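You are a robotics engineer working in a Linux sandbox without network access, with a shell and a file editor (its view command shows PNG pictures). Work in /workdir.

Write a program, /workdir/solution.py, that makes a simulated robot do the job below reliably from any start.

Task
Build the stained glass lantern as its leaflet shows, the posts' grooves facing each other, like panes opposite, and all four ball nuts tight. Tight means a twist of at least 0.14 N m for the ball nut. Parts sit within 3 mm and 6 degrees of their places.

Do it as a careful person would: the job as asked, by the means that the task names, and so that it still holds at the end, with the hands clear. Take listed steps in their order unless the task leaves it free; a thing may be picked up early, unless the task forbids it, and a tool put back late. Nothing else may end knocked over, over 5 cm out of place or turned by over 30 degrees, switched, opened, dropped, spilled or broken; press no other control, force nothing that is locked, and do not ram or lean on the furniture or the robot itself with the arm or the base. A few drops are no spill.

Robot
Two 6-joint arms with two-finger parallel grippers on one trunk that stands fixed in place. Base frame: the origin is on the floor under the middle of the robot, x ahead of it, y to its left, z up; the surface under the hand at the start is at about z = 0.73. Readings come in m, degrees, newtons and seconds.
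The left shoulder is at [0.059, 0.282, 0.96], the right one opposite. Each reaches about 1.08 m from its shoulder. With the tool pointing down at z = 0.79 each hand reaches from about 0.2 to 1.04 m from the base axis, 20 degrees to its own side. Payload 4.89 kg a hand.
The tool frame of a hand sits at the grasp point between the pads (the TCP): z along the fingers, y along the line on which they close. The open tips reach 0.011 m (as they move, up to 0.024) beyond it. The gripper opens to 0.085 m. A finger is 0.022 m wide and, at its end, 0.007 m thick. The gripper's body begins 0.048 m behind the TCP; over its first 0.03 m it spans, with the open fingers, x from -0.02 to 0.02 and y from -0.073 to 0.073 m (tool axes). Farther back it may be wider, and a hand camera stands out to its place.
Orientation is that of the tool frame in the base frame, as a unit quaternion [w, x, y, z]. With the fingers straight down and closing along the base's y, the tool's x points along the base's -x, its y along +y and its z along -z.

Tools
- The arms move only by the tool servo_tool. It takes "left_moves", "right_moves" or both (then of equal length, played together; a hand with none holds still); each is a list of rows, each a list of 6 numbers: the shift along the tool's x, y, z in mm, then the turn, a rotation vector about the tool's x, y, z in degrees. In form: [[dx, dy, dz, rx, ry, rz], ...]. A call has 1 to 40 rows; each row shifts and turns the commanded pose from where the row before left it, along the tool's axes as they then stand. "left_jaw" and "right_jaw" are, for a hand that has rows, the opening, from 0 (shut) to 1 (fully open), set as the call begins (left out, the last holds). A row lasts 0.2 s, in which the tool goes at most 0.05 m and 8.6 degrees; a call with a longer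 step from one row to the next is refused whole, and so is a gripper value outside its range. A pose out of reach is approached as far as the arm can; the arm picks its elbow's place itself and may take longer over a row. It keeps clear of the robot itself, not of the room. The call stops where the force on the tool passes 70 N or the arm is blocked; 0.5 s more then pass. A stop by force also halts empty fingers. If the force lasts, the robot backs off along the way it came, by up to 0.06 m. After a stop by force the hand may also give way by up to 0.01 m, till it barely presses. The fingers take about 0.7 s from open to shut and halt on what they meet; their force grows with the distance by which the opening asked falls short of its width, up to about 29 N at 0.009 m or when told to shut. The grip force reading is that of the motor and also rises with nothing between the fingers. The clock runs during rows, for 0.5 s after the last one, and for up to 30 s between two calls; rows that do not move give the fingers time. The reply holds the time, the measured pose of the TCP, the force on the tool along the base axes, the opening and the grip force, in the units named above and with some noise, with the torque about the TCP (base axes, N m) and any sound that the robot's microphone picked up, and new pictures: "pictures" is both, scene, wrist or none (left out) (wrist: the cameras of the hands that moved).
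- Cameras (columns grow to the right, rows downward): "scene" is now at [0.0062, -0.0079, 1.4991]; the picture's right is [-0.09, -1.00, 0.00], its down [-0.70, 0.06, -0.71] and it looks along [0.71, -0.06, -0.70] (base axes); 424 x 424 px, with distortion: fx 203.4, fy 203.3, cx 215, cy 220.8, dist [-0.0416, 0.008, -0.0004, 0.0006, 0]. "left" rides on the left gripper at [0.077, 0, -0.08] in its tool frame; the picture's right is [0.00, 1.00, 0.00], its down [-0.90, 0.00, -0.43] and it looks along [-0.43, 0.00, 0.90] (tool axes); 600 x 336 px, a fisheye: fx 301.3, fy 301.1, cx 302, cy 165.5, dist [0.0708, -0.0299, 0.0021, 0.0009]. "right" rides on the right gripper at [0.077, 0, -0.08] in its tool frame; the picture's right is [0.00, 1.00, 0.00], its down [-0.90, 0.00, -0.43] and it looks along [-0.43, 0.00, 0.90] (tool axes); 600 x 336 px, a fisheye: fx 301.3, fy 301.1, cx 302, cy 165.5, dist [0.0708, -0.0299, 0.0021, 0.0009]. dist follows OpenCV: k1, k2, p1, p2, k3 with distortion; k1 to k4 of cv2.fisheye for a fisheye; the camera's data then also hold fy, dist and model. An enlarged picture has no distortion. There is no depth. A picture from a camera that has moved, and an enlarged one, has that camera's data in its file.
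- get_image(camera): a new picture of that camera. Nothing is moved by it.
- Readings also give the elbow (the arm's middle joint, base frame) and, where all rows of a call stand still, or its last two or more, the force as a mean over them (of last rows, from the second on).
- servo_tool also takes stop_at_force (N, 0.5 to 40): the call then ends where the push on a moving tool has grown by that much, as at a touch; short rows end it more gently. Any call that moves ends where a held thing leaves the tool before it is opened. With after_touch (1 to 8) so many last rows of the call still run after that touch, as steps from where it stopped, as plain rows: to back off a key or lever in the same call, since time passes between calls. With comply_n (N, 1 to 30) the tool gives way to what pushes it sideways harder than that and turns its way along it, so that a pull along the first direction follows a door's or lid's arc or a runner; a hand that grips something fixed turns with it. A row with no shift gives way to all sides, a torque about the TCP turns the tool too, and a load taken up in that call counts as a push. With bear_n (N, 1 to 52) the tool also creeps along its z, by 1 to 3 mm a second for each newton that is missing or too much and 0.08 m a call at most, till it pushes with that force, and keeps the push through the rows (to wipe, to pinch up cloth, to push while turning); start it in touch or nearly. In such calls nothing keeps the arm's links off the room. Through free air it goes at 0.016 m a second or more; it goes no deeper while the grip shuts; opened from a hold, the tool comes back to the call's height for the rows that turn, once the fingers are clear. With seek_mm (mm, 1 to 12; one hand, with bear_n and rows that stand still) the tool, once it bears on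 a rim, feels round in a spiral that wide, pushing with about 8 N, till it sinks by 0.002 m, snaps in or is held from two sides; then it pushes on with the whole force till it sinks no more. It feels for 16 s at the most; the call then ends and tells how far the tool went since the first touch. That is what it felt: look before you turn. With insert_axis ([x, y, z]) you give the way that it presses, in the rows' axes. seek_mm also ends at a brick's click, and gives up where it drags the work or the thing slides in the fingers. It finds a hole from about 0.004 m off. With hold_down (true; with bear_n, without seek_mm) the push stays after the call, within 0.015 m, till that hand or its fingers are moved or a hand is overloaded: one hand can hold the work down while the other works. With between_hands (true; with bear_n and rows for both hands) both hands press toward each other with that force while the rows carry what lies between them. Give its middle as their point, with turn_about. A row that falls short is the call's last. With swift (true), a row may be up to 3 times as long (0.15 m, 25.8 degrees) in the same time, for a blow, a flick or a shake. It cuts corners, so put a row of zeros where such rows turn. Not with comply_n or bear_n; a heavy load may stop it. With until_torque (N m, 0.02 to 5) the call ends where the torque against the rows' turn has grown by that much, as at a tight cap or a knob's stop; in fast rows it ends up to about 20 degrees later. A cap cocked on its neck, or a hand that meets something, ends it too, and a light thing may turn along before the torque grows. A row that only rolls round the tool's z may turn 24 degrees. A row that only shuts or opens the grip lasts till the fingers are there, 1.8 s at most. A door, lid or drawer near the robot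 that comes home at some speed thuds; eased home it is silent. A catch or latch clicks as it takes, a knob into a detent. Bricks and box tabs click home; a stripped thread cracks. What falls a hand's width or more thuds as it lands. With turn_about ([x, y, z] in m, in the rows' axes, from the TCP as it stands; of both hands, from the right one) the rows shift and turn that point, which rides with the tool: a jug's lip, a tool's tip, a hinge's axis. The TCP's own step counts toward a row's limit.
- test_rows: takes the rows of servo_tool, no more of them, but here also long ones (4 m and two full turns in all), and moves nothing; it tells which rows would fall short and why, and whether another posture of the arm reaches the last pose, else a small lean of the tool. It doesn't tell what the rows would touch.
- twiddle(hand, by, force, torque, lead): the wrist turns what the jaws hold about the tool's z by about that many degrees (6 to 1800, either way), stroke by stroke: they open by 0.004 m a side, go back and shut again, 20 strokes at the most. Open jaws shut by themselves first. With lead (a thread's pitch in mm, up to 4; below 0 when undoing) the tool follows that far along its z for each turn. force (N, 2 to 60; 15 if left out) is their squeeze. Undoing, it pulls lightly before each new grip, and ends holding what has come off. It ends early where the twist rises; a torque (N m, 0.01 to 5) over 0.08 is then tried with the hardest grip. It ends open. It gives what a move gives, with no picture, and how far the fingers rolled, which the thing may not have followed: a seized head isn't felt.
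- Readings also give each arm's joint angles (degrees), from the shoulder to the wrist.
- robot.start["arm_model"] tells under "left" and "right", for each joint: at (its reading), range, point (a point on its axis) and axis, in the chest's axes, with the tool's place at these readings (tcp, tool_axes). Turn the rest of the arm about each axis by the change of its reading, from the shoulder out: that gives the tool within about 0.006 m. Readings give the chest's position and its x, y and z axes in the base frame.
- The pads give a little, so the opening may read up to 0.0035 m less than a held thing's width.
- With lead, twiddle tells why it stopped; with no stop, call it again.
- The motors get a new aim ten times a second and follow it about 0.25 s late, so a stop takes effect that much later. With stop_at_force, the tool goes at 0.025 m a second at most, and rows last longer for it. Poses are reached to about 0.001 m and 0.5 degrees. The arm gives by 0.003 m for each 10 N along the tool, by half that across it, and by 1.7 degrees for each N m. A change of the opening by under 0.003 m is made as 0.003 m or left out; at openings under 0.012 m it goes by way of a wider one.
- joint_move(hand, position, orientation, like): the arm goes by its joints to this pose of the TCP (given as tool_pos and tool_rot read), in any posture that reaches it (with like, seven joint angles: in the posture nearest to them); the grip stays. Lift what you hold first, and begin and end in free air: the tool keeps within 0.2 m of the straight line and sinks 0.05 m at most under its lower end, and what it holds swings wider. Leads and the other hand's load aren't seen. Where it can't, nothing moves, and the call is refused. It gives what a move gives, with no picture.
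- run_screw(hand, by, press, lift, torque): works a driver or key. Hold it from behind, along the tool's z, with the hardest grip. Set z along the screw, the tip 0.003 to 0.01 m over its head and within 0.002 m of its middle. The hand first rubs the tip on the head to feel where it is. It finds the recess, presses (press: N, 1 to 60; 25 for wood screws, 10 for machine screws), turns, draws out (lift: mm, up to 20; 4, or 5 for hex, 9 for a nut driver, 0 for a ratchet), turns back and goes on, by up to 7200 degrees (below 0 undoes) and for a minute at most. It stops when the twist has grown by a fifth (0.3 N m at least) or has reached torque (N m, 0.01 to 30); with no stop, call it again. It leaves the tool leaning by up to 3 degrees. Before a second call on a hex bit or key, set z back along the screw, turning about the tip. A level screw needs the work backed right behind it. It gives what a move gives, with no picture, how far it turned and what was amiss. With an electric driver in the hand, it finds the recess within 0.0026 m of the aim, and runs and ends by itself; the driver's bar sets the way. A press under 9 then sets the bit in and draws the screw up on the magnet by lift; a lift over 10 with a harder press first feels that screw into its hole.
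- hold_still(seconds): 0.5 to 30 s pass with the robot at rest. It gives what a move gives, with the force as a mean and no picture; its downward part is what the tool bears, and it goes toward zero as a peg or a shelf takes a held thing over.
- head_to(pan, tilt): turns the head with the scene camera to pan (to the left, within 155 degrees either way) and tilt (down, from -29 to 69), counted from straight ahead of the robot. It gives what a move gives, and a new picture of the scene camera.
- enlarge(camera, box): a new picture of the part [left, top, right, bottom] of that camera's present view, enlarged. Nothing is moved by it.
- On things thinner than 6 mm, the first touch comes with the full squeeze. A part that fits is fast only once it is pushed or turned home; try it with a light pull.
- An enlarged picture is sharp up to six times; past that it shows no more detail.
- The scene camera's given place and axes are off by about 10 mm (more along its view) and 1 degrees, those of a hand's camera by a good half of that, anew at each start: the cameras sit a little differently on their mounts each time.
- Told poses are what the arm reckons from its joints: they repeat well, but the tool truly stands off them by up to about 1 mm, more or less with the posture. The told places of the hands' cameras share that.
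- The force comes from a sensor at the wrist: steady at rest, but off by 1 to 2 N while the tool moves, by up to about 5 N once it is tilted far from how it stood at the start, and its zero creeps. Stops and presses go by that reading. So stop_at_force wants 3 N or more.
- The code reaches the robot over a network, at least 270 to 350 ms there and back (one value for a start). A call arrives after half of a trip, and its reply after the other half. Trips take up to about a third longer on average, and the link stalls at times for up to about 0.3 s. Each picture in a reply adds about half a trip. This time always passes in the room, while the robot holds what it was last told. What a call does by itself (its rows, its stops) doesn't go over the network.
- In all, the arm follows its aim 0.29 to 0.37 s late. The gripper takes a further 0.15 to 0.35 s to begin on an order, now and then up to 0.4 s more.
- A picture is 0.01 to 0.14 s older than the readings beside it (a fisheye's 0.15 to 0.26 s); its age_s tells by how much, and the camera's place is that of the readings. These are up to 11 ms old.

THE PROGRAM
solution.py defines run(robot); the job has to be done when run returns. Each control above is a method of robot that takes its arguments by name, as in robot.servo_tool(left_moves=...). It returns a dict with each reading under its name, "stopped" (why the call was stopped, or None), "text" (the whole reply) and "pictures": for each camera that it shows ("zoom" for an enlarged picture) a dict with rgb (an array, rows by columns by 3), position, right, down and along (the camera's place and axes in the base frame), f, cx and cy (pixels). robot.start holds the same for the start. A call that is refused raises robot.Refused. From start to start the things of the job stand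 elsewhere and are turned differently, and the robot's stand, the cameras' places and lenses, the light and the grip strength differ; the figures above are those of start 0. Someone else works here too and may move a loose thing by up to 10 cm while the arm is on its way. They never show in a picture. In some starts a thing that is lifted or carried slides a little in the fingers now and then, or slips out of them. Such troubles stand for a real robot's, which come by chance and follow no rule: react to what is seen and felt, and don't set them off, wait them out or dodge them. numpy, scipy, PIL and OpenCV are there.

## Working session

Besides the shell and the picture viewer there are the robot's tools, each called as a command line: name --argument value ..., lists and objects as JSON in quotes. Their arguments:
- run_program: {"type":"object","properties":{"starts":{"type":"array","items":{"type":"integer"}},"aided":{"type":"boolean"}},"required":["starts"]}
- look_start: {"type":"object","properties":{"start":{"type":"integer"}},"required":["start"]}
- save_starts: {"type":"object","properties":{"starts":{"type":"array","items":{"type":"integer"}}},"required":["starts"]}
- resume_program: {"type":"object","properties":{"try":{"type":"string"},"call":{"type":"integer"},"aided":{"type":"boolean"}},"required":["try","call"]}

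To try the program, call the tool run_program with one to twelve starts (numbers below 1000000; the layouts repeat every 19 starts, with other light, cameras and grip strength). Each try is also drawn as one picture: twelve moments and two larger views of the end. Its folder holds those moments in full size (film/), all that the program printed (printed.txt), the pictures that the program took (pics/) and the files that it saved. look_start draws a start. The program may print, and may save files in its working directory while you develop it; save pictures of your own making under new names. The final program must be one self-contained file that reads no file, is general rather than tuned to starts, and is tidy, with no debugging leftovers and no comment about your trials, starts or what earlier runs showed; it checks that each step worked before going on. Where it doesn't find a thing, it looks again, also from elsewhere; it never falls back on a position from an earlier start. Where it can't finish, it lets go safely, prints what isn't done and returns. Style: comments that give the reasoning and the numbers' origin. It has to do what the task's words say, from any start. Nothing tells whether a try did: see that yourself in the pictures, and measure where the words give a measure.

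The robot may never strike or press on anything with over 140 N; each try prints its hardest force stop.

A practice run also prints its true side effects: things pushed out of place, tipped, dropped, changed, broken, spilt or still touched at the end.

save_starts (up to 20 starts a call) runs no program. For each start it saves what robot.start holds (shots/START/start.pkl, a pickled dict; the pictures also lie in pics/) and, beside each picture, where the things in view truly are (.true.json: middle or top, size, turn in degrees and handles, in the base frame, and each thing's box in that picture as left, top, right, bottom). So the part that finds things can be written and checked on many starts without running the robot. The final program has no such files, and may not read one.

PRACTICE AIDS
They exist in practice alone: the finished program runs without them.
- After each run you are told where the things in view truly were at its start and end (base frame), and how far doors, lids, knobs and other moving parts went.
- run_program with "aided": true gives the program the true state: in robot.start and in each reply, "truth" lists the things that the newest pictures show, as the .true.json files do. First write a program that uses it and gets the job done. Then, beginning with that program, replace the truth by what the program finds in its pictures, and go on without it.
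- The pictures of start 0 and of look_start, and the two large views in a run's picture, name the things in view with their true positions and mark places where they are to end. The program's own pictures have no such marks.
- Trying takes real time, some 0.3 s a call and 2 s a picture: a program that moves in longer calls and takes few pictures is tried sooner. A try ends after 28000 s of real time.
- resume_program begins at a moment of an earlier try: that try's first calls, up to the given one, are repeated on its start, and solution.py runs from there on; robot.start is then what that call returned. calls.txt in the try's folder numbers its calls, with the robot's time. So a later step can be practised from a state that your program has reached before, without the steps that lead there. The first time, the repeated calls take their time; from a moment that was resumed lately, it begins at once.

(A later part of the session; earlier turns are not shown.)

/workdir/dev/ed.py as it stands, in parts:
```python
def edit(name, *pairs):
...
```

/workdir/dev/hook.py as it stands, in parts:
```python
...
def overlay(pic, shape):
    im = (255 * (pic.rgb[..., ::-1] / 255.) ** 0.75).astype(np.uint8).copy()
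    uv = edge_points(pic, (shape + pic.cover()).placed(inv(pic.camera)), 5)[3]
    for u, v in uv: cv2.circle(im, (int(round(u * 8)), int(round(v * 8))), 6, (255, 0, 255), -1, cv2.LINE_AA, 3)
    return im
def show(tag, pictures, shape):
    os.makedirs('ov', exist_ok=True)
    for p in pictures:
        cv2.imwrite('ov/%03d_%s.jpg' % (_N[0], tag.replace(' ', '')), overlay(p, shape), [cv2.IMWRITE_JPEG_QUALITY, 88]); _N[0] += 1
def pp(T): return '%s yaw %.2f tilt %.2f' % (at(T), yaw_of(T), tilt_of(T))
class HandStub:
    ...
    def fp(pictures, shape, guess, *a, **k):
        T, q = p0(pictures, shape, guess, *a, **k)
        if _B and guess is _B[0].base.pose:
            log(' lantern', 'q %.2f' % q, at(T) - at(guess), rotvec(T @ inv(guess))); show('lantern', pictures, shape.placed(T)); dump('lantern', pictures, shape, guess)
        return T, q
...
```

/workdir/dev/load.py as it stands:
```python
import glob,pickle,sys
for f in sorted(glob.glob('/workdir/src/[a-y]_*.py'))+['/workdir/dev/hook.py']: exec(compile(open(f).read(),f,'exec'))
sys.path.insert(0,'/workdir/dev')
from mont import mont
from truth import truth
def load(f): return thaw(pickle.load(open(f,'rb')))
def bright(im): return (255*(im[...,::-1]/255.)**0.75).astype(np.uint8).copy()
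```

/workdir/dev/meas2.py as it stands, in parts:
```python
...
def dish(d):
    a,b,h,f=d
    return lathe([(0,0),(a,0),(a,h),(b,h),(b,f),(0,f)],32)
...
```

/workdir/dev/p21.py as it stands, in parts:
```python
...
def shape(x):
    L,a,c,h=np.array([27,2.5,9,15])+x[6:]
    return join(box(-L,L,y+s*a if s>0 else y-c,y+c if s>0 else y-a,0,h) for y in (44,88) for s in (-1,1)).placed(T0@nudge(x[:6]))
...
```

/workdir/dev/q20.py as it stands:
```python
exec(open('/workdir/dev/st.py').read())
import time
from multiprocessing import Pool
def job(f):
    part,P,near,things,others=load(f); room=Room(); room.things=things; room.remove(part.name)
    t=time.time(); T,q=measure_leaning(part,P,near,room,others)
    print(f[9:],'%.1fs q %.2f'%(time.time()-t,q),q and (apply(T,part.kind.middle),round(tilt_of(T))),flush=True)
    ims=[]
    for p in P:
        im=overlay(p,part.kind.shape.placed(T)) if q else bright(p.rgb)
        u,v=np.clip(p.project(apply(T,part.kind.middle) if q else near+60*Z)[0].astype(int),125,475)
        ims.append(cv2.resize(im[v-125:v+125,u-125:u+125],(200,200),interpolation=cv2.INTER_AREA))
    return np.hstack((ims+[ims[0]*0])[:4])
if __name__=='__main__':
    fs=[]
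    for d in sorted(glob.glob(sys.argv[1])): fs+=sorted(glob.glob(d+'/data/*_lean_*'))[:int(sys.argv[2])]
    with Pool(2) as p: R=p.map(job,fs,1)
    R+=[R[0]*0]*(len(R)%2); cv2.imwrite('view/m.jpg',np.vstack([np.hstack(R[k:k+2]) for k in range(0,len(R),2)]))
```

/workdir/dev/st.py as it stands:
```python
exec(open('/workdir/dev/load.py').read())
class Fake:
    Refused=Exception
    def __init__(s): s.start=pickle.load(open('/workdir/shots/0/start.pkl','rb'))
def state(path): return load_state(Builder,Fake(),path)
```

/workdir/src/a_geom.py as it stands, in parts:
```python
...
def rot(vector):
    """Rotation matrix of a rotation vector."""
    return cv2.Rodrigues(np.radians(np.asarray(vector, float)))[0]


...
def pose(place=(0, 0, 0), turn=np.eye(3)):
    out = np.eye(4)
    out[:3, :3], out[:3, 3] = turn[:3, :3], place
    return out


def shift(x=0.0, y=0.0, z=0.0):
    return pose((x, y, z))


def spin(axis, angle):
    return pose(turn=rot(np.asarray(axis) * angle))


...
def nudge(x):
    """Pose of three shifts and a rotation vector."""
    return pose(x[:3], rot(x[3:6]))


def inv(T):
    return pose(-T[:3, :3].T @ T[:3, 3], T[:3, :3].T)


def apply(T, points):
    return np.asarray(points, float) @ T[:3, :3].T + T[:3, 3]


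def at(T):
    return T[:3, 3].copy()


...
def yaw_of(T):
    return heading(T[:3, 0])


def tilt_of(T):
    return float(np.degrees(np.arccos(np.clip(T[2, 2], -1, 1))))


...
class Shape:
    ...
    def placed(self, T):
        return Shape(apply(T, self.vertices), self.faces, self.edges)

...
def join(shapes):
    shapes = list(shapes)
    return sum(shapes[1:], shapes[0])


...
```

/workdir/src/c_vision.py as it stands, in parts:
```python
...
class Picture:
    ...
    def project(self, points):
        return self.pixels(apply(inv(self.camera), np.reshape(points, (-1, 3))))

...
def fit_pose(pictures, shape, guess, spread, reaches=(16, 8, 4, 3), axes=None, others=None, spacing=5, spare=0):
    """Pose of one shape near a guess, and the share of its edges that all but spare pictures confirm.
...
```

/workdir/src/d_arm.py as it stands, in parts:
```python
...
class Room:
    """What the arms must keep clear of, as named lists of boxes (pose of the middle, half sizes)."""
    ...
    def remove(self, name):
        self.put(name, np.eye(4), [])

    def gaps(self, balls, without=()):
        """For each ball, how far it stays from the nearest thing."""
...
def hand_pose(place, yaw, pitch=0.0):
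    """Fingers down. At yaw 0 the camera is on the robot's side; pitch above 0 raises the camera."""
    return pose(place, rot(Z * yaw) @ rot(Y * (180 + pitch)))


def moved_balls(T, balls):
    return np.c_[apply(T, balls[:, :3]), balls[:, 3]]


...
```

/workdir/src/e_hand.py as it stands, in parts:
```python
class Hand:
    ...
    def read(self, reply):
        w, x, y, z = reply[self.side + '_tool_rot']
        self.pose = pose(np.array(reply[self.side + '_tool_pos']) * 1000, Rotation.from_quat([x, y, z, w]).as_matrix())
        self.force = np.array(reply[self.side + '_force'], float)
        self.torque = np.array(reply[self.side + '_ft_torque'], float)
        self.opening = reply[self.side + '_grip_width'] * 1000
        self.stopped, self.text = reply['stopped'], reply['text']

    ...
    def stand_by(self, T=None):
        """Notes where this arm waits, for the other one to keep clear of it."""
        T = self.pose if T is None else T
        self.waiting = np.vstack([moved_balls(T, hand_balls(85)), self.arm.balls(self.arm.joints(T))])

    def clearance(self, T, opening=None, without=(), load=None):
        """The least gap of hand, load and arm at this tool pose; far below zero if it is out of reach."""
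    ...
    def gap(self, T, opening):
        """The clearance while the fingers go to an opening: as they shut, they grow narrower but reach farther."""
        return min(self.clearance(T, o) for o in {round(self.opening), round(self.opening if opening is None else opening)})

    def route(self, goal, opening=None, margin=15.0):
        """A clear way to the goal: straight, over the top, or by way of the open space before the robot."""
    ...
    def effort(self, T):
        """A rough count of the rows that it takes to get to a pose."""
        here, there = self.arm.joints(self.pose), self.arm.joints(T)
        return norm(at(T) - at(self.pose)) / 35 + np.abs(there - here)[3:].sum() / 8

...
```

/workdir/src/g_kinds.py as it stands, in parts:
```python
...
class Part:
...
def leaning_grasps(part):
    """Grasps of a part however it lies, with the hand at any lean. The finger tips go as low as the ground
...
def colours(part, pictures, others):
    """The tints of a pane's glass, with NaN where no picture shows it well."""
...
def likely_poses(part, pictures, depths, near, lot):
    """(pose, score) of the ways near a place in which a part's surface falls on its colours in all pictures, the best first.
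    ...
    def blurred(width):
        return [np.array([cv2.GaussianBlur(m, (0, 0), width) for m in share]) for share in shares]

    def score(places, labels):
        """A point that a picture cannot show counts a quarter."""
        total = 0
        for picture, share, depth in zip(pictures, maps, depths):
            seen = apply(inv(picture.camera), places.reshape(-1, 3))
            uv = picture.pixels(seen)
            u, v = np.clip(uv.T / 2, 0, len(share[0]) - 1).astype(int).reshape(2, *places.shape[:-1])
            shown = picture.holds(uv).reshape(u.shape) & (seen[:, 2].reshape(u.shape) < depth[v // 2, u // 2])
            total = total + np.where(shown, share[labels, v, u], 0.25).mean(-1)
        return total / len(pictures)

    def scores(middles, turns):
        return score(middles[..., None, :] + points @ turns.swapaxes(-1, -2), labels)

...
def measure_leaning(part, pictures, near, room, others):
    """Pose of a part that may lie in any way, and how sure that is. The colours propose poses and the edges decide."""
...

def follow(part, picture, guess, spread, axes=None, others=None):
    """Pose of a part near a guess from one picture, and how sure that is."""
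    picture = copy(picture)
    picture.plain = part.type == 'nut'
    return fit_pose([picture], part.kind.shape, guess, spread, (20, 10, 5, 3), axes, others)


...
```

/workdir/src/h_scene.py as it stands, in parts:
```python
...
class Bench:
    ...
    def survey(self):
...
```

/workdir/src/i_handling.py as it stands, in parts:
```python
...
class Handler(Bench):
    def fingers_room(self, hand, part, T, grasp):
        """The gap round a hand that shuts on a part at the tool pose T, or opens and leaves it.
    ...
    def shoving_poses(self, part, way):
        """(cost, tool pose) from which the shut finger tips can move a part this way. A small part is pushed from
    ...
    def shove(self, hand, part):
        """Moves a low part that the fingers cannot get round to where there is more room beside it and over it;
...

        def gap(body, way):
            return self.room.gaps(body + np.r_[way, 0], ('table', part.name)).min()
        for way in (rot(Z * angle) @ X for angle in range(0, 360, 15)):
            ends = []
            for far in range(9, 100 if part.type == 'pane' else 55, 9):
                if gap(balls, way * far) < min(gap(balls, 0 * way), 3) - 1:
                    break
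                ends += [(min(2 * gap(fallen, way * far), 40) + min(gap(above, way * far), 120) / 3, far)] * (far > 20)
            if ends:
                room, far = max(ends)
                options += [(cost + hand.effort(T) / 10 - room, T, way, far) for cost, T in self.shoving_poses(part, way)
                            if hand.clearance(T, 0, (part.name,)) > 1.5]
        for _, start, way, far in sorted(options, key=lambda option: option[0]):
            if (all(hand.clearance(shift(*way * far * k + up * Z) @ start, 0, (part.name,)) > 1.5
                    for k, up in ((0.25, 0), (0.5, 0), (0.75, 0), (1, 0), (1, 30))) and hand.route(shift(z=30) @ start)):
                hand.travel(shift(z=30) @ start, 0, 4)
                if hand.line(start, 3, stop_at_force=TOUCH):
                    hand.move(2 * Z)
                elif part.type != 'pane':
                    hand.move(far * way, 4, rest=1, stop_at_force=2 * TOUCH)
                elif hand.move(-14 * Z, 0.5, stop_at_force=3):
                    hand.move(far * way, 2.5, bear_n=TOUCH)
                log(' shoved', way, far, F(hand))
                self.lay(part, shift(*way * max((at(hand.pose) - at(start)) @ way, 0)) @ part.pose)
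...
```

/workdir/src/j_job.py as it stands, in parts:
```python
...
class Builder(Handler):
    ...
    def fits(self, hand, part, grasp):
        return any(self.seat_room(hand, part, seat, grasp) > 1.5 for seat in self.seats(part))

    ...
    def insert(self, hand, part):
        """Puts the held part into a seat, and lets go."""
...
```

```bash
cd /workdir; python - <<'E'
import sys; sys.path.insert(0,'dev'); from ed import edit
edit('i', ('''            if ends:
                room, far = max(ends)''','''                hand.travel(shift(z=30) @ start, 0, 4)'''), '''            for cost, T in self.shoving_poses(part, way) if ends else ():
                if hand.clearance(T, 0, (part.name,)) > 1.5:
                    options += [(cost + hand.effort(T) / 10 - room, T, way, far) for room, far in ends]
        for _, start, way, far in sorted(options, key=lambda option: option[0]):
            if (all(hand.clearance(shift(*way * far * k + up * Z) @ start, 0, (part.name,)) > 1.5
                    for k, up in ((1, 0), (0.75, 0), (0.5, 0), (0.25, 0), (1, 30))) and hand.route(shift(z=30) @ start)):
''')
E
cat > dev/q23.py <<'E'
import sys; sys.argv=['x']; __name__='m'
exec(open('/workdir/dev/q21.py').read())
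import time
b=state('runs/027_start102/state/survey.pkl')
f=sorted(glob.glob('runs/027_start102/data/*_lantern*')+glob.glob('runs/027_start102/data/*_m_dish*'))[-1]; part,P,o,things=load(f); b.room.things=things; b.room.lists={}
b.dish.pose=part.pose; print(pp(part.pose), things['base'][0][0][:3,3])
for h in (b.right,b.left):
    h.other.pose=h.other.parking; h.other.stand_by(); h.pose=hand_pose((660,0,950),0); h.opening=85
    def travel(T,*a): print('travel',pp(T), T[:3,2]); raise KeyboardInterrupt
    h.travel=travel; t=time.time()
    try: print(b.shove(h,b.dish))
    except KeyboardInterrupt as e: fr=e.__traceback__.tb_next.tb_frame.f_locals; print(fr['way'],fr['far'],len(fr['options']))
    print(time.time()-t)
E
python dev/q23.py; rm -f log.txt
```

```text
[668.02  -6.48 755.23] yaw 9.30 tilt 6.24 [663.8  -44.94 742.32]
False
0.7732408046722412
False
0.773106575012207
```

```bash
cd /workdir; cat >> dev/q23.py <<'E'
h=b.right; part=b.dish; B=things['base'][0][0]; print(yaw_of(B), apply(inv(B),at(part.pose)))
for ang in range(0,360,30):
    way=rot(Z*ang)@X
    balls=moved_balls(shift(z=2) @ part.pose, part.kind.balls * [1, 1, 1, 0.7])
    g=[b.room.gaps(balls + np.r_[way*f, 0], ('table', part.name)).min() for f in (0,9,18,27,36)]
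    c=sorted([(round(h.clearance(T,0,(part.name,)),1),round(c,1)) for c,T in b.shoving_poses(part,way)])[-3:]
    print(ang,np.round(g,1),c)
G=[(round(b.fingers_room(h,part,part.pose@g.pose,g),1),g.cost) for g in leaning_grasps(part)]; print(sorted(G)[-5:])
E
python dev/q23.py; rm -f log.txt
```

```text
[668.02  -6.48 755.23] yaw 9.30 tilt 6.24 [663.8  -44.94 742.32]
False
0.7916960716247559
False
0.7732088565826416
19.739211532227003 [16.97 34.78 12.88]
0 [ 3.6 -2.8 -4.2 -3.4 -2.9] [(np.float64(-3.8), np.float64(10.4)), (np.float64(-2.7), np.float64(2.0)), (np.float64(-1.0), np.float64(4.1))]
30 [ 3.6 -3.2 -3.8 -3.1 -4.8] [(np.float64(1.4), np.float64(12.4)), (np.float64(7.4), np.float64(8.2)), (np.float64(7.4), np.float64(10.4))]
60 [ 3.6 -4.3 -5.8 -5.  -4.7] [(np.float64(-0.8), np.float64(10.4)), (np.float64(0.9), np.float64(10.4)), (np.float64(1.0), np.float64(8.2))]
90 [ 3.6 -0.5 -1.8  0.6  2.3] [(np.float64(1.4), np.float64(6.1)), (np.float64(3.9), np.float64(2.0)), (np.float64(3.9), np.float64(4.1))]
120 [3.6 3.6 4.  4.8 5.7] [(np.float64(-0.5), np.float64(4.1)), (np.float64(0.6), np.float64(9.1)), (np.float64(1.4), np.float64(11.1))]
150 [3.6 3.6 3.6 4.  4.8] [(np.float64(1.4), np.float64(6.1)), (np.float64(3.1), np.float64(7.0)), (np.float64(4.0), np.float64(9.1))]
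180 [3.6 3.6 3.6 3.6 2.9] [(np.float64(-7.1), np.float64(4.1)), (np.float64(-6.3), np.float64(2.0)), (np.float64(-5.5), np.float64(4.1))]
210 [3.6 3.6 3.6 3.6 3.6] [(np.float64(-7.9), np.float64(12.4)), (np.float64(-6.7), np.float64(8.2)), (np.float64(-5.9), np.float64(10.4))]
240 [3.6 3.6 3.6 3.6 3.6] [(np.float64(-3.1), np.float64(9.1)), (np.float64(-3.1), np.float64(10.8)), (np.float64(-2.7), np.float64(12.9))]
270 [3.6 3.6 3.6 3.6 3.6] [(np.float64(-1.5), np.float64(8.2)), (np.float64(-1.4), np.float64(10.4)), (np.float64(3.3), np.float64(10.4))]
300 [3.6 3.6 3.6 3.6 3.6] [(np.float64(3.0), np.float64(11.1)), (np.float64(4.7), np.float64(7.0)), (np.float64(4.7), np.float64(9.1))]
330 [3.6 0.8 2.4 3.6 3.6] [(np.float64(-2.7), np.float64(6.1)), (np.float64(3.1), np.float64(2.0)), (np.float64(3.1), np.float64(4.1))]
[(np.float64(-1.3), np.float64(3.5567067098623824)), (np.float64(-1.3), np.float64(9.556706709862382)), (np.float64(-1.0), np.float64(1.4733733765290489)), (np.float64(-0.9), np.float64(4.473373376529048)), (np.float64(-0.5), np.float64(10.473373376529048))]
```

```bash
cd /workdir; sed -i 's/h.opening=85$/h.opening=0/' dev/q23.py; python dev/q23.py | head -8; rm -f log.txt
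```

```text
[668.02  -6.48 755.23] yaw 9.30 tilt 6.24 [663.8  -44.94 742.32]
False
0.7788455486297607
False
0.7626714706420898
19.739211532227003 [16.97 34.78 12.88]
0 [ 3.6 -2.8 -4.2 -3.4 -2.9] [(np.float64(-3.8), np.float64(10.4)), (np.float64(-2.7), np.float64(2.0)), (np.float64(-1.0), np.float64(4.1))]
30 [ 3.6 -3.2 -3.8 -3.1 -4.8] [(np.float64(1.4), np.float64(12.4)), (np.float64(7.4), np.float64(8.2)), (np.float64(7.4), np.float64(10.4))]
```

```bash
cd /workdir; sed -i 's/, far)\] \* (far > 20)/, far)]/' src/i_handling.py; grep -n "ends +=" src/i_handling.py; python dev/q23.py | head -8;  sed -i 's/h.opening=0$/h.opening=85/' dev/q23.py; python dev/q23.py | head -8; rm -f log.txt
```

```text
272:                ends += [(min(2 * gap(fallen, way * far), 40) + min(gap(above, way * far), 120) / 3, far)]
[668.02  -6.48 755.23] yaw 9.30 tilt 6.24 [663.8  -44.94 742.32]
travel [650.25  30.13 820.23] yaw -75.87 tilt 160.00 [ 0.34  0.   -0.94]
[ 0.26 -0.97  0.  ] 9 60
0.8624932765960693
travel [650.25  30.13 820.23] yaw -75.87 tilt 160.00 [ 0.34  0.   -0.94]
[ 0.26 -0.97  0.  ] 9 66
0.8961219787597656
19.739211532227003 [16.97 34.78 12.88]
[668.02  -6.48 755.23] yaw 9.30 tilt 6.24 [663.8  -44.94 742.32]
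travel [650.25  30.13 820.23] yaw -75.87 tilt 160.00 [ 0.34  0.   -0.94]
[ 0.26 -0.97  0.  ] 9 60
0.9320797920227051
travel [650.25  30.13 820.23] yaw -75.87 tilt 160.00 [ 0.34  0.   -0.94]
[ 0.26 -0.97  0.  ] 9 66
0.8653407096862793
19.739211532227003 [16.97 34.78 12.88]
```

```bash
cd /workdir; python - <<'E'
import sys; sys.path.insert(0,'dev'); from ed import edit
edit('i', "min(gap(above, way * far), 120) / 3, far)]", "min(gap(above, way * far), 120) / 3 + far / 10, far)]")
E
OMP_NUM_THREADS=1 OPENBLAS_NUM_THREADS=1 python dev/q20.py 'runs/027_*' 2; for s in 101 103 104 105 106 107; do grep -n "EXPERIMENT\|leaning" runs/027_start$s/log.txt | head -8 | cut -c1-150; done; sed -n '/^def fit_pose/,$p' src/c_vision.py
```

```text
start100/data/123_lean_frame.pkl 4.3s q 0.93 (array([728.39, -68.36, 831.53]), 110)
start100/data/130_lean_frame.pkl 4.5s q 0.89 (array([728.54, -68.54, 831.62]), 110)
start103/data/055_lean_post2.pkl 4.6s q 0.86 (array([726.13,  -8.09, 807.04]), 180)
start101/data/090_lean_pane2.pkl 8.4s q 0.93 (array([650.33,  44.65, 775.58]), 82)
start103/data/057_lean_post2.pkl 4.5s q 0.00 0
start104/data/114_lean_pane4.pkl 6.3s q 0.00 0
start104/data/118_lean_pane4.pkl 6.0s q 0.74 (array([578.3 , -31.93, 870.04]), 126)
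start106/data/103_lean_pane3.pkl 5.3s q 0.45 (array([652.98,  39.65, 769.45]), 89)
start105/data/094_lean_pane2.pkl 8.2s q 0.92 (array([704.67, -19.31, 794.04]), 40)
start107/data/043_lean_post2.pkl 3.8s q 0.21 (array([ 649.57, -227.33,  787.21]), 17)
start107/data/046_lean_post2.pkl 3.9s q 0.32 (array([ 643.94, -219.86,  787.23]), 170)
37:EXPERIMENT drop light [592.98 -91.92 914.47] yaw 14.34 tilt 0.27
169:EXPERIMENT drop pane 2 [636.58 -24.93 917.2 ] yaw -86.99 tilt 0.38
88:EXPERIMENT drop post 2 [724.43  -7.64 898.95] yaw -34.51 tilt 0.48
97: leaning post 2 ['0.36 0.48', '0.27 0.48', '0.31 0.48', '0.31 0.48', '0.57 0.48', '0.37 0.47', '0.36 0.47', '0.36 0.47'] [720.3   -8.78 758.32] yaw
100: leaning post 2 ['0.39 0.48'] [ 798.17 -200.87  802.3 ] yaw 155.18 tilt 126.62
156: leaning post 2 [] 0
160: leaning post 2 [] 0
170: leaning post 2 ['0.26 0.46', '0.30 0.46', '0.35 0.46', '0.31 0.45', '0.37 0.45', '0.28 0.45', '0.30 0.45', '0.37 0.45'] [757.72 -63.14 773.57] ya
174: leaning post 2 [] 0
187: leaning post 2 ['0.25 0.46', '0.27 0.46', '0.34 0.45', '0.36 0.45', '0.41 0.45', '0.32 0.45', '0.26 0.45'] [753.01 -61.35 770.82] yaw -44.64 tilt
131:EXPERIMENT drop post 4 [479.33 -34.22 899.68] yaw 19.01 tilt 0.16
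214:EXPERIMENT drop pane 4 [587.94 -32.86 913.12] yaw -4.47 tilt 0.16
221: leaning pane 4 ['0.42 0.55', '0.45 0.54', '0.46 0.54'] [543.2   -1.27 864.7 ] yaw -4.27 tilt 140.52
225: leaning pane 4 ['0.66 0.55', '0.69 0.55'] [534.91 -29.6  902.19] yaw -10.18 tilt 126.42
38:EXPERIMENT drop light [630.24 -29.32 897.14] yaw 1.20 tilt 0.23
170:EXPERIMENT drop pane 2 [712.27 -38.76 916.34] yaw -1.96 tilt 0.22
177: leaning pane 2 ['0.92 0.82', '0.91 0.82'] [705.75 -53.7  752.45] yaw 1.09 tilt 39.57
253:EXPERIMENT drop frame [713.44 -38.09 907.56] yaw -17.06 tilt 0.35
26:EXPERIMENT drop dish [755.47 -35.95 897.83] yaw 0.71 tilt 0.23
188:EXPERIMENT drop pane 3 [697.9   14.94 903.68] yaw -82.46 tilt 0.46
204: leaning pane 3 ['0.85 0.63', '0.79 0.63', '0.83 0.62', '0.89 0.62', '0.90 0.62', '0.89 0.62'] [647.95 -13.11 747.2 ] yaw -7.31 tilt 92.87
257:EXPERIMENT drop frame [752.29 -64.19 911.57] yaw 17.12 tilt 0.19
67:EXPERIMENT drop post 2 [ 573.86 -168.86  906.16] yaw 68.53 tilt 0.19
75: leaning post 2 ['0.26 0.82', '0.19 0.82', '0.26 0.82', '0.21 0.82', '0.26 0.80'] [ 632.41 -206.57  815.86] yaw -178.51 tilt 151.09
78: leaning post 2 ['0.27 0.82', '0.30 0.82', '0.22 0.81', '0.22 0.81', '0.28 0.80'] [ 638.89 -206.38  820.6 ] yaw -171.27 tilt 154.41
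135: leaning post 2 ['0.20 0.77', '0.28 0.77', '0.26 0.77', '0.29 0.77', '0.19 0.77', '0.23 0.77', '0.25 0.77', '0.25 0.77'] [ 666.41 -255.99  725.03]
139: leaning post 2 ['0.23 0.74'] [ 640.41 -220.19  831.23] yaw -2.63 tilt 168.49
151: leaning post 2 ['0.25 0.68'] [ 632.37 -191.58  808.2 ] yaw 148.89 tilt 139.18
154: leaning post 2 ['0.19 0.81', '0.28 0.80', '0.28 0.80', '0.24 0.80', '0.26 0.80', '0.31 0.80', '0.34 0.80', '0.27 0.79'] [ 628.88 -225.35  832.63]
166: leaning post 2 ['0.33 0.67', '0.31 0.66', '0.22 0.65', '0.31 0.63', '0.28 0.63'] [ 618.66 -191.39  802.44] yaw -4.32 tilt 135.04
def fit_pose(pictures, shape, guess, spread, reaches=(16, 8, 4, 3), axes=None, others=None, spacing=5, spare=0):
    """Pose of one shape near a guess, and the share of its edges that all but spare pictures confirm.
    spread: shifts along and turns about the given axes. others: a shape that may stand in front."""
    axes = shift(*at(guess)) if axes is None else axes
    rest = inv(axes) @ guess
    cameras = [inv(p.camera) for p in pictures]
    covers = [(p.cover() if others is None else p.cover() + others.blind()).placed(c) for p, c in zip(pictures, cameras)]

    def scene(x):
        return [shape.placed(c @ axes @ nudge(x) @ rest) + cover for c, cover in zip(cameras, covers)]
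    x, quality = fit(pictures, scene, np.maximum(spread, 1e-3), reaches, spacing=spacing)
    return axes @ nudge(x) @ rest, float(np.sort(quality)[spare])
```

View /workdir/view/m.jpg

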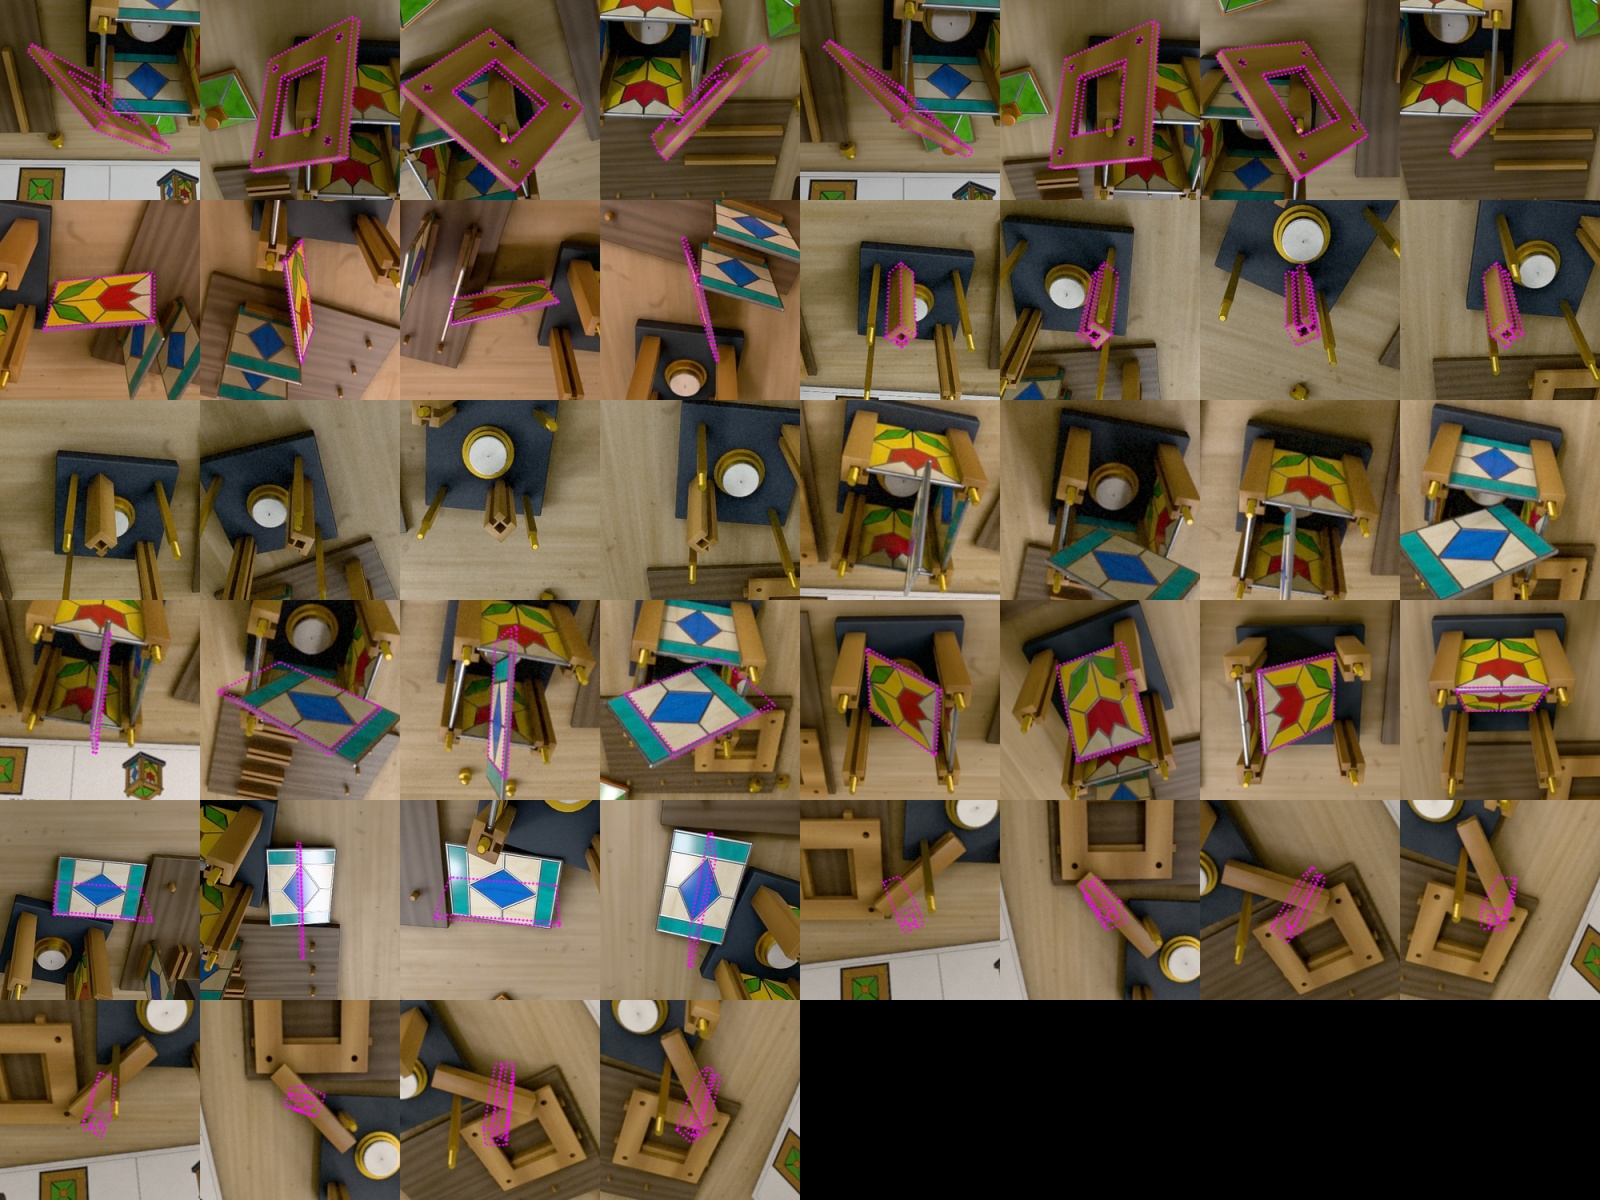

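```bash
cd /workdir; python - <<'E'
import sys; sys.path.insert(0,'dev'); from ed import edit
edit('g', "depths = np.where((0 < first) & (first < last), np.minimum(depths, first - 30 * (name in alike)), depths)",
"depths = np.where((0 < first) & (first < last), np.minimum(depths, first + (-10 if name in alike else 8)), depths)",
"    It has to stand 30 mm before the things named in alike, which have its colours.", "    It may seem to sink into that a little, but has to stand clear of the things named in alike, which have its colours.",
('''    for step, keep in ((8, 250), (5, 120)''','''def measure_leaning'''), '''    for step, keep in ((8, 400), (5, 200), (3, 100), (1.5, 60), (0.8, 30)):
        best = varied(middles, turns, reached)[:keep]
        maps, middles, turns = blurred(step / 2 + 0.5), middles[best], turns[best]
        for _ in range(6):
            tried = (middles[:, None] + lot.normal(0, step / 2, (len(best), 20, 3)), random_turns(step, len(best), 20) @ turns[:, None])
            tried[0][:, 0], tried[1][:, 0] = middles, turns
            found = scores(*tried)
            middles, turns, reached = (t[np.arange(len(best)), found.argmax(1)] for t in (*tried, found))
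    return [(pose(middles[k] - turns[k] @ part.kind.middle, turns[k]), reached[k]) for k in varied(middles, turns, reached)]


''',
'''    def random_turns(spread, *count):''','''    def varied(middles, turns, reached):
        """The best of each group of poses in which the part takes up about the same space, the best first."""
        order = np.argsort(-reached)
        space = np.c_[middles, (turns * points.std(0) @ turns.swapaxes(-1, -2)).reshape(-1, 9)][order]
        return order[np.sort(np.unique(np.round(space / 12), axis=0, return_index=True)[1])]

    def random_turns(spread, *count):''',
('''    for T, share in likely_poses(part, pictures, depths, near, lot):''','''        # The colours hardly tell'''),'''    for (T, share), n in product(likely_poses(part, pictures, depths, near, lot)[:16], range(6)):
''', "lot, middle, guesses, fits = np.random.default_rng(0), part.kind.middle, [], []","lot, middle, fits = np.random.default_rng(0), part.kind.middle, []",
"spin(Z, 30 * n * (part.type == 'post'))","spin(Z, 15 * n * (part.type == 'post'))")
E
cat > dev/q24.py <<'E'
exec(open('/workdir/dev/st.py').read())
import time
from multiprocessing import Pool
def job(f):
    part,P,near,things,others=load(f); room=Room(); room.things=things; room.remove(part.name)
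    out=[]; lp=likely_poses; fp=fit_pose; G=[]; R=[]
    def lp2(*a): r=lp(*a); G.extend(r); return r
    def fp2(*a,**k): r=fp(*a,**k); R.append(r); return r
    globals()['likely_poses']=lp2; globals()['fit_pose']=fp2
    t=time.time(); T,q=measure_leaning(part,P,near,room,others)
    globals()['likely_poses']=lp; globals()['fit_pose']=fp
    n=len(R)//max(min(len(G),16),1); m=part.kind.middle
    out.append('%s %.1fs q %.2f %s'%(f[9:],time.time()-t,q,q and (apply(T,m),round(tilt_of(T)))))
    for k,(U,s) in enumerate(G[:int(sys.argv[3])]):
        V,qq=max(R[k*n:k*n+n],key=lambda r:r[1])
        out.append('    %.2f %s %3d -> %.2f %s %3d gap %.1f'%(s,apply(U,m).round(),tilt_of(U),qq,apply(V,m).round(),tilt_of(V),room.gaps(moved_balls(V, part.kind.balls)).min()))
    print('\n'.join(out),flush=True)
    ims=[]
    for p in P:
        im=overlay(p,part.kind.shape.placed(T)) if q else bright(p.rgb)
        u,v=np.clip(p.project(apply(T,part.kind.middle) if q else near+60*Z)[0].astype(int),125,475)
        ims.append(cv2.resize(im[v-125:v+125,u-125:u+125],(160,160),interpolation=cv2.INTER_AREA))
    return np.hstack((ims+[ims[0]*0])[:4])
if __name__=='__main__':
    fs=[]
    for d in sorted(glob.glob(sys.argv[1])): fs+=sorted(glob.glob(d+'/data/*_lean_*'))[:int(sys.argv[2])]
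    with Pool(2) as p: R=p.map(job,fs,1)
    R+=[R[0]*0]*(len(R)%2); cv2.imwrite('view/m.jpg',np.vstack([np.hstack(R[k:k+2]) for k in range(0,len(R),2)]))
E
OMP_NUM_THREADS=1 OPENBLAS_NUM_THREADS=1 python dev/q24.py 'runs/027_start10[3467]' 2 8
```

```text
start103/data/055_lean_post2.pkl 8.0s q 0.92 (array([726.12,  -8.06, 807.01]), 0)
    0.84 [726.  -8. 810.]   2 -> 0.90 [726.  -8. 807.]   0 gap -1.4
    0.83 [725.  -8. 806.]   1 -> 0.92 [726.  -8. 807.]   0 gap -1.3
    0.82 [725.  -7. 808.]   2 -> 0.80 [726.  -8. 807.]   0 gap -1.2
    0.81 [ 832. -150.  783.]  88 -> 0.63 [ 836. -141.  759.]  91 gap -6.5
    0.81 [ 830. -152.  783.]  89 -> 0.49 [ 832. -139.  776.]  95 gap 3.0
    0.80 [ 823. -151.  783.]  91 -> 0.56 [ 833. -155.  771.]  90 gap -2.2
    0.79 [ 820. -153.  784.]  90 -> 0.54 [ 826. -156.  771.]  90 gap -2.4
    0.78 [ 815. -157.  785.]  92 -> 0.50 [ 816. -151.  760.]  97 gap -13.1
start103/data/057_lean_post2.pkl 8.5s q 0.73 (array([725.93,  -7.87, 807.09]), 0)
    0.88 [ 836. -159.  784.]  88 -> 0.59 [ 835. -156.  772.]  90 gap -1.1
    0.87 [ 830. -158.  784.]  91 -> 0.57 [ 836. -150.  764.]  90 gap -10.0
    0.86 [ 828. -157.  785.]  90 -> 0.53 [ 833. -153.  779.]  89 gap 6.0
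    0.85 [ 800. -192.  785.]  85 -> 0.57 [ 797. -190.  764.]  95 gap -11.9
    0.85 [ 825. -159.  783.]  88 -> 0.53 [ 835. -151.  763.]  87 gap -10.8
    0.85 [ 801. -190.  784.]  88 -> 0.56 [ 796. -188.  767.]  91 gap -7.1
    0.84 [ 800. -189.  787.]  80 -> 0.55 [ 799. -185.  776.]  78 gap -5.6
    0.84 [ 800. -184.  785.]  88 -> 0.62 [ 798. -189.  763.]  91 gap -11.0
start104/data/114_lean_pane4.pkl 10.8s q 0.82 (array([578.46, -31.9 , 869.85]), 126)
    0.39 [571. -30. 872.] 134 -> 0.79 [579. -32. 870.] 125 gap -3.6
    0.38 [571. -30. 873.] 134 -> 0.82 [578. -32. 870.] 125 gap -3.7
    0.36 [564.  -4. 838.] 126 -> 0.56 [571.   1. 834.] 126 gap -8.8
    0.35 [568.  -6. 842.] 125 -> 0.48 [570.  -2. 837.] 125 gap -10.5
    0.35 [566.  -5. 838.] 118 -> 0.48 [570.   1. 836.] 125 gap -9.4
    0.35 [562.  -1. 829.] 160 -> 0.44 [568.  -2. 837.] 161 gap -8.9
    0.34 [569.  -2. 831.] 139 -> 0.55 [570.   3. 837.] 135 gap -5.9
    0.30 [ 562. -100.  770.] 171 -> 0.42 [560. -91. 776.] 169 gap -13.6
start104/data/118_lean_pane4.pkl 11.5s q 0.87 (array([563.35, -30.94, 880.78]), 126)
    0.45 [571. -29. 871.] 137 -> 0.87 [563. -31. 881.] 126 gap 2.2
    0.45 [569. -29. 869.] 139 -> 0.73 [578. -32. 870.] 126 gap -4.0
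    0.43 [554. -30. 883.]  47 -> 0.88 [563. -31. 881.]  53 gap 2.2
    0.32 [573. -22. 862.] 140 -> 0.43 [571. -20. 859.] 132 gap -3.8
    0.31 [566. -19. 865.] 141 -> 0.41 [566. -14. 859.] 154 gap -8.8
    0.31 [562. -17. 864.] 141 -> 0.46 [562. -11. 858.] 150 gap -10.3
    0.31 [559. -16. 868.] 133 -> 0.41 [561.  -8. 873.] 139 gap -6.0
    0.30 [563. -29. 868.] 156 -> 0.44 [564. -30. 855.] 151 gap -2.6
start106/data/103_lean_pane3.pkl 7.5s q 0.92 (array([655.57,  40.31, 744.42]), 93)
    0.63 [657.  40. 749.]  80 -> 0.40 [659.  35. 757.]  76 gap -22.6
    0.62 [657.  44. 747.]  97 -> 0.92 [656.  40. 744.]  92 gap -0.1
    0.61 [656.  45. 750.] 104 -> 0.89 [656.  40. 744.]  92 gap 0.1
    0.61 [658.  36. 749.]  75 -> 0.63 [654.  40. 742.]  83 gap -3.6
    0.61 [658.  36. 751.]  76 -> 0.36 [666.  40. 758.]  82 gap -9.0
    0.61 [658.  44. 746.]  93 -> 0.92 [656.  40. 744.]  92 gap -0.1
    0.58 [657.  44. 754.] 112 -> 0.43 [653.  44. 763.] 111 gap -22.2
    0.52 [662.  45. 743.] 163 -> 0.40 [666.  37. 745.] 164 gap -45.2
start107/data/043_lean_post2.pkl 8.3s q 0.65 (array([ 684.17, -294.34,  772.76]), 91)
    0.96 [ 625. -331.  781.]  92 -> 0.40 [ 630. -338.  800.]  98 gap 20.6
    0.96 [ 636. -330.  782.]  91 -> 0.37 [ 640. -333.  786.]  92 gap 11.3
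    0.96 [ 629. -331.  782.]  84 -> 0.35 [ 640. -349.  787.]  89 gap 13.0
    0.94 [ 645. -229.  774.]  75 -> 0.49 [ 649. -224.  763.]  73 gap -7.9
    0.94 [ 648. -232.  774.]  72 -> 0.53 [ 648. -227.  760.]  77 gap -8.3
    0.94 [ 652. -239.  777.]  99 -> 0.51 [ 662. -245.  770.] 103 gap -2.0
    0.94 [ 630. -329.  782.]  89 -> 0.47 [ 638. -348.  769.]  91 gap -5.0
    0.93 [ 647. -232.  773.]  66 -> 0.48 [ 645. -226.  768.]  69 gap -10.4
start107/data/046_lean_post2.pkl 8.0s q 0.56 (array([ 687.55, -301.93,  772.24]), 91)
    0.97 [ 626. -331.  781.]  92 -> 0.35 [ 633. -340.  780.]  90 gap 6.2
    0.97 [ 635. -331.  782.]  87 -> 0.44 [ 639. -337.  790.]  88 gap 15.6
    0.97 [ 634. -329.  784.]  89 -> 0.41 [ 630. -338.  791.]  87 gap 16.1
    0.96 [ 629. -330.  781.]  93 -> 0.27 [ 630. -332.  797.]  92 gap 22.8
    0.96 [ 632. -330.  782.]  86 -> 0.34 [ 628. -332.  786.]  84 gap 8.9
    0.95 [ 632. -331.  782.]  90 -> 0.39 [ 628. -348.  767.]  89 gap -6.1
    0.94 [ 647. -230.  776.]  78 -> 0.49 [ 647. -221.  764.]  77 gap -9.6
    0.92 [ 652. -239.  778.] 103 -> 0.47 [ 654. -241.  774.]  97 gap 2.6
```

```bash
cd /workdir; python - <<'E'
import sys; sys.path.insert(0,'dev'); from ed import edit
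edit('g', "depths = np.where((0 < first) & (first < last), np.minimum(depths, first + (-10 if name in alike else 8)), depths)",
"depths = np.where((0 < first) & (first < last), np.minimum(depths, 0 if name in alike else first + 8), depths)",
"    It may seem to sink into that a little, but has to stand clear of the things named in alike, which have its colours.", "    It may seem to sink into that a little. Before the things named in alike, which have its colours, it does not show.",
'"""A point that a picture cannot show counts a quarter."""','"""A point that a picture cannot show counts a third."""', 'share[labels, v, u], 0.25)','share[labels, v, u], 1 / 3)',
('''    for (T, share), n in product(likely_poses(part''','''def follow('''),'''
    def try_from(T, step, share):
        T = T @ shift(*middle) @ nudge(step) @ shift(*-middle)
        T, quality = fit_pose(pictures, part.kind.shape, T, [5] * 6, (24, 12, 6, 3), shift(*apply(T, middle)), others, 8, spare=1)
        if -4 < room.gaps(moved_balls(T, part.kind.balls)).min() < 8:       # it rests on something, and cannot stand in it
            fits.append((quality + share / 2, len(fits), T, quality, share))
    for (T, share), n in product(likely_poses(part, pictures, depths, near, lot)[:16], range(6)):
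        # The colours hardly tell how a post is rolled.
        try_from(T @ spin(Z, 15 * n * (part.type == 'post')), lot.normal(0, 3.5 * (n > 0), 6), share)
    if not fits:
        return None, 0
    # Long edges fit as well when the part is shifted along them.
    *_, T, _, share = max(fits)
    for step in np.vstack([np.eye(6)[:3] * way for way in (-16, -8, 8, 16)]):
        try_from(T, step, share)
    return max(fits)[2:4]


''')
E
OMP_NUM_THREADS=1 OPENBLAS_NUM_THREADS=1 python dev/q24.py 'runs/027_start10[0134567]' 2 3
```

```text
start100/data/130_lean_frame.pkl 8.9s q 0.89 (array([728.54, -68.55, 831.63]), 110)
    0.81 [729. -70. 831.] 109 -> 0.89 [729. -69. 832.] 109 gap 0.4
    0.80 [730. -69. 835.]  67 -> 0.86 [729. -68. 832.]  70 gap 0.0
    0.77 [735. -65. 828.]  69 -> 0.87 [729. -69. 832.]  70 gap -0.0
start100/data/123_lean_frame.pkl 9.0s q 0.92 (array([728.42, -68.37, 831.52]), 70)
    0.79 [730. -69. 835.]  66 -> 0.92 [728. -68. 832.]  69 gap -0.1
    0.75 [730. -74. 822.] 111 -> 0.93 [728. -68. 832.] 110 gap 0.2
    0.74 [730. -67. 828.]  73 -> 0.91 [728. -68. 832.]  70 gap 0.2
start103/data/055_lean_post2.pkl 6.3s q 0.92 (array([726.13,  -8.06, 807.  ]), 0)
    0.85 [726.  -7. 819.] 176 -> 0.81 [726.  -8. 807.] 179 gap -1.3
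    0.85 [726.  -7. 818.] 177 -> 0.86 [726.  -8. 807.]   0 gap -1.3
    0.84 [726.  -7. 810.]   2 -> 0.70 [726.  -9. 812.] 177 gap 3.6
start103/data/057_lean_post2.pkl 5.0s q 0.92 (array([725.94,  -7.86, 807.15]), 180)
    0.87 [724.  -8. 803.]   3 -> 0.67 [726.  -8. 807.]   0 gap -1.3
    0.85 [724.  -7. 808.]   1 -> 0.82 [726.  -8. 807.]   0 gap -1.3
    0.84 [724.  -9. 822.] 176 -> 0.64 [726.  -8. 815.] 177 gap 6.6
start101/data/090_lean_pane2.pkl 12.4s q 0.00 0
    0.35 [ 821. -128.  700.]  57 -> 0.16 [ 821. -123.  699.]  57 gap -89.8
    0.35 [ 835. -133.  697.]  70 -> 0.18 [ 831. -130.  693.]  72 gap -86.8
    0.35 [642.  62. 700.]  91 -> 0.58 [641.  53. 696.]  98 gap -79.7
start104/data/114_lean_pane4.pkl 11.1s q 0.50 (array([574.75, -48.76, 857.36]), 108)
    0.38 [580. -41. 853.] 118 -> 0.45 [576. -40. 852.] 115 gap -7.8
    0.38 [574. -39. 857.] 121 -> 0.46 [576. -38. 852.] 117 gap -3.6
    0.38 [579. -39. 860.] 123 -> 0.45 [576. -32. 857.] 125 gap -6.4
start104/data/118_lean_pane4.pkl 11.8s q 0.89 (array([563.39, -30.96, 880.81]), 54)
    0.42 [556. -34. 882.]  51 -> 0.89 [563. -31. 881.]  53 gap 2.2
    0.39 [575. -39. 857.] 123 -> 0.42 [581. -38. 864.] 134 gap -1.1
    0.39 [580. -32. 866.] 138 -> 0.55 [579. -30. 870.] 130 gap -1.3
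start106/data/103_lean_pane3.pkl 8.5s q 0.94 (array([655.54,  40.28, 744.38]), 87)
    0.63 [656.  36. 745.]  79 -> 0.92 [656.  40. 744.]  87 gap 0.2
    0.63 [661.  36. 745.]  88 -> 0.38 [660.  35. 755.] 102 gap -23.7
    0.62 [657.  44. 747.]  96 -> 0.92 [656.  40. 744.]  92 gap 0.0
start105/data/094_lean_pane2.pkl 12.1s q 0.94 (array([704.74, -19.33, 793.94]), 40)
    0.75 [703. -16. 804.]  36 -> 0.91 [705. -19. 794.]  39 gap -0.8
    0.50 [709. -14. 793.] 106 -> 0.40 [700. -16. 805.] 101 gap -5.3
    0.50 [709. -15. 793.] 118 -> 0.40 [710. -13. 792.] 118 gap -10.5
start107/data/043_lean_post2.pkl 7.9s q 0.86 (array([ 630.55, -209.44,  766.28]), 94)
    0.86 [ 642. -220.  772.] 117 -> 0.54 [ 646. -225.  772.] 118 gap -5.7
    0.86 [ 644. -223.  769.] 123 -> 0.57 [ 646. -230.  772.] 120 gap -11.0
    0.86 [ 643. -220.  769.] 113 -> 0.50 [ 638. -220.  769.]  99 gap -10.9
start107/data/046_lean_post2.pkl 7.9s q 0.82 (array([ 630.18, -209.6 ,  766.61]), 93)
    0.86 [ 641. -223.  766.]  52 -> 0.47 [ 648. -219.  764.]  58 gap -10.6
    0.86 [ 642. -222.  767.]  52 -> 0.51 [ 640. -221.  771.]  52 gap -7.1
    0.86 [ 643. -224.  766.]  51 -> 0.46 [ 645. -224.  767.]  55 gap -9.7
```

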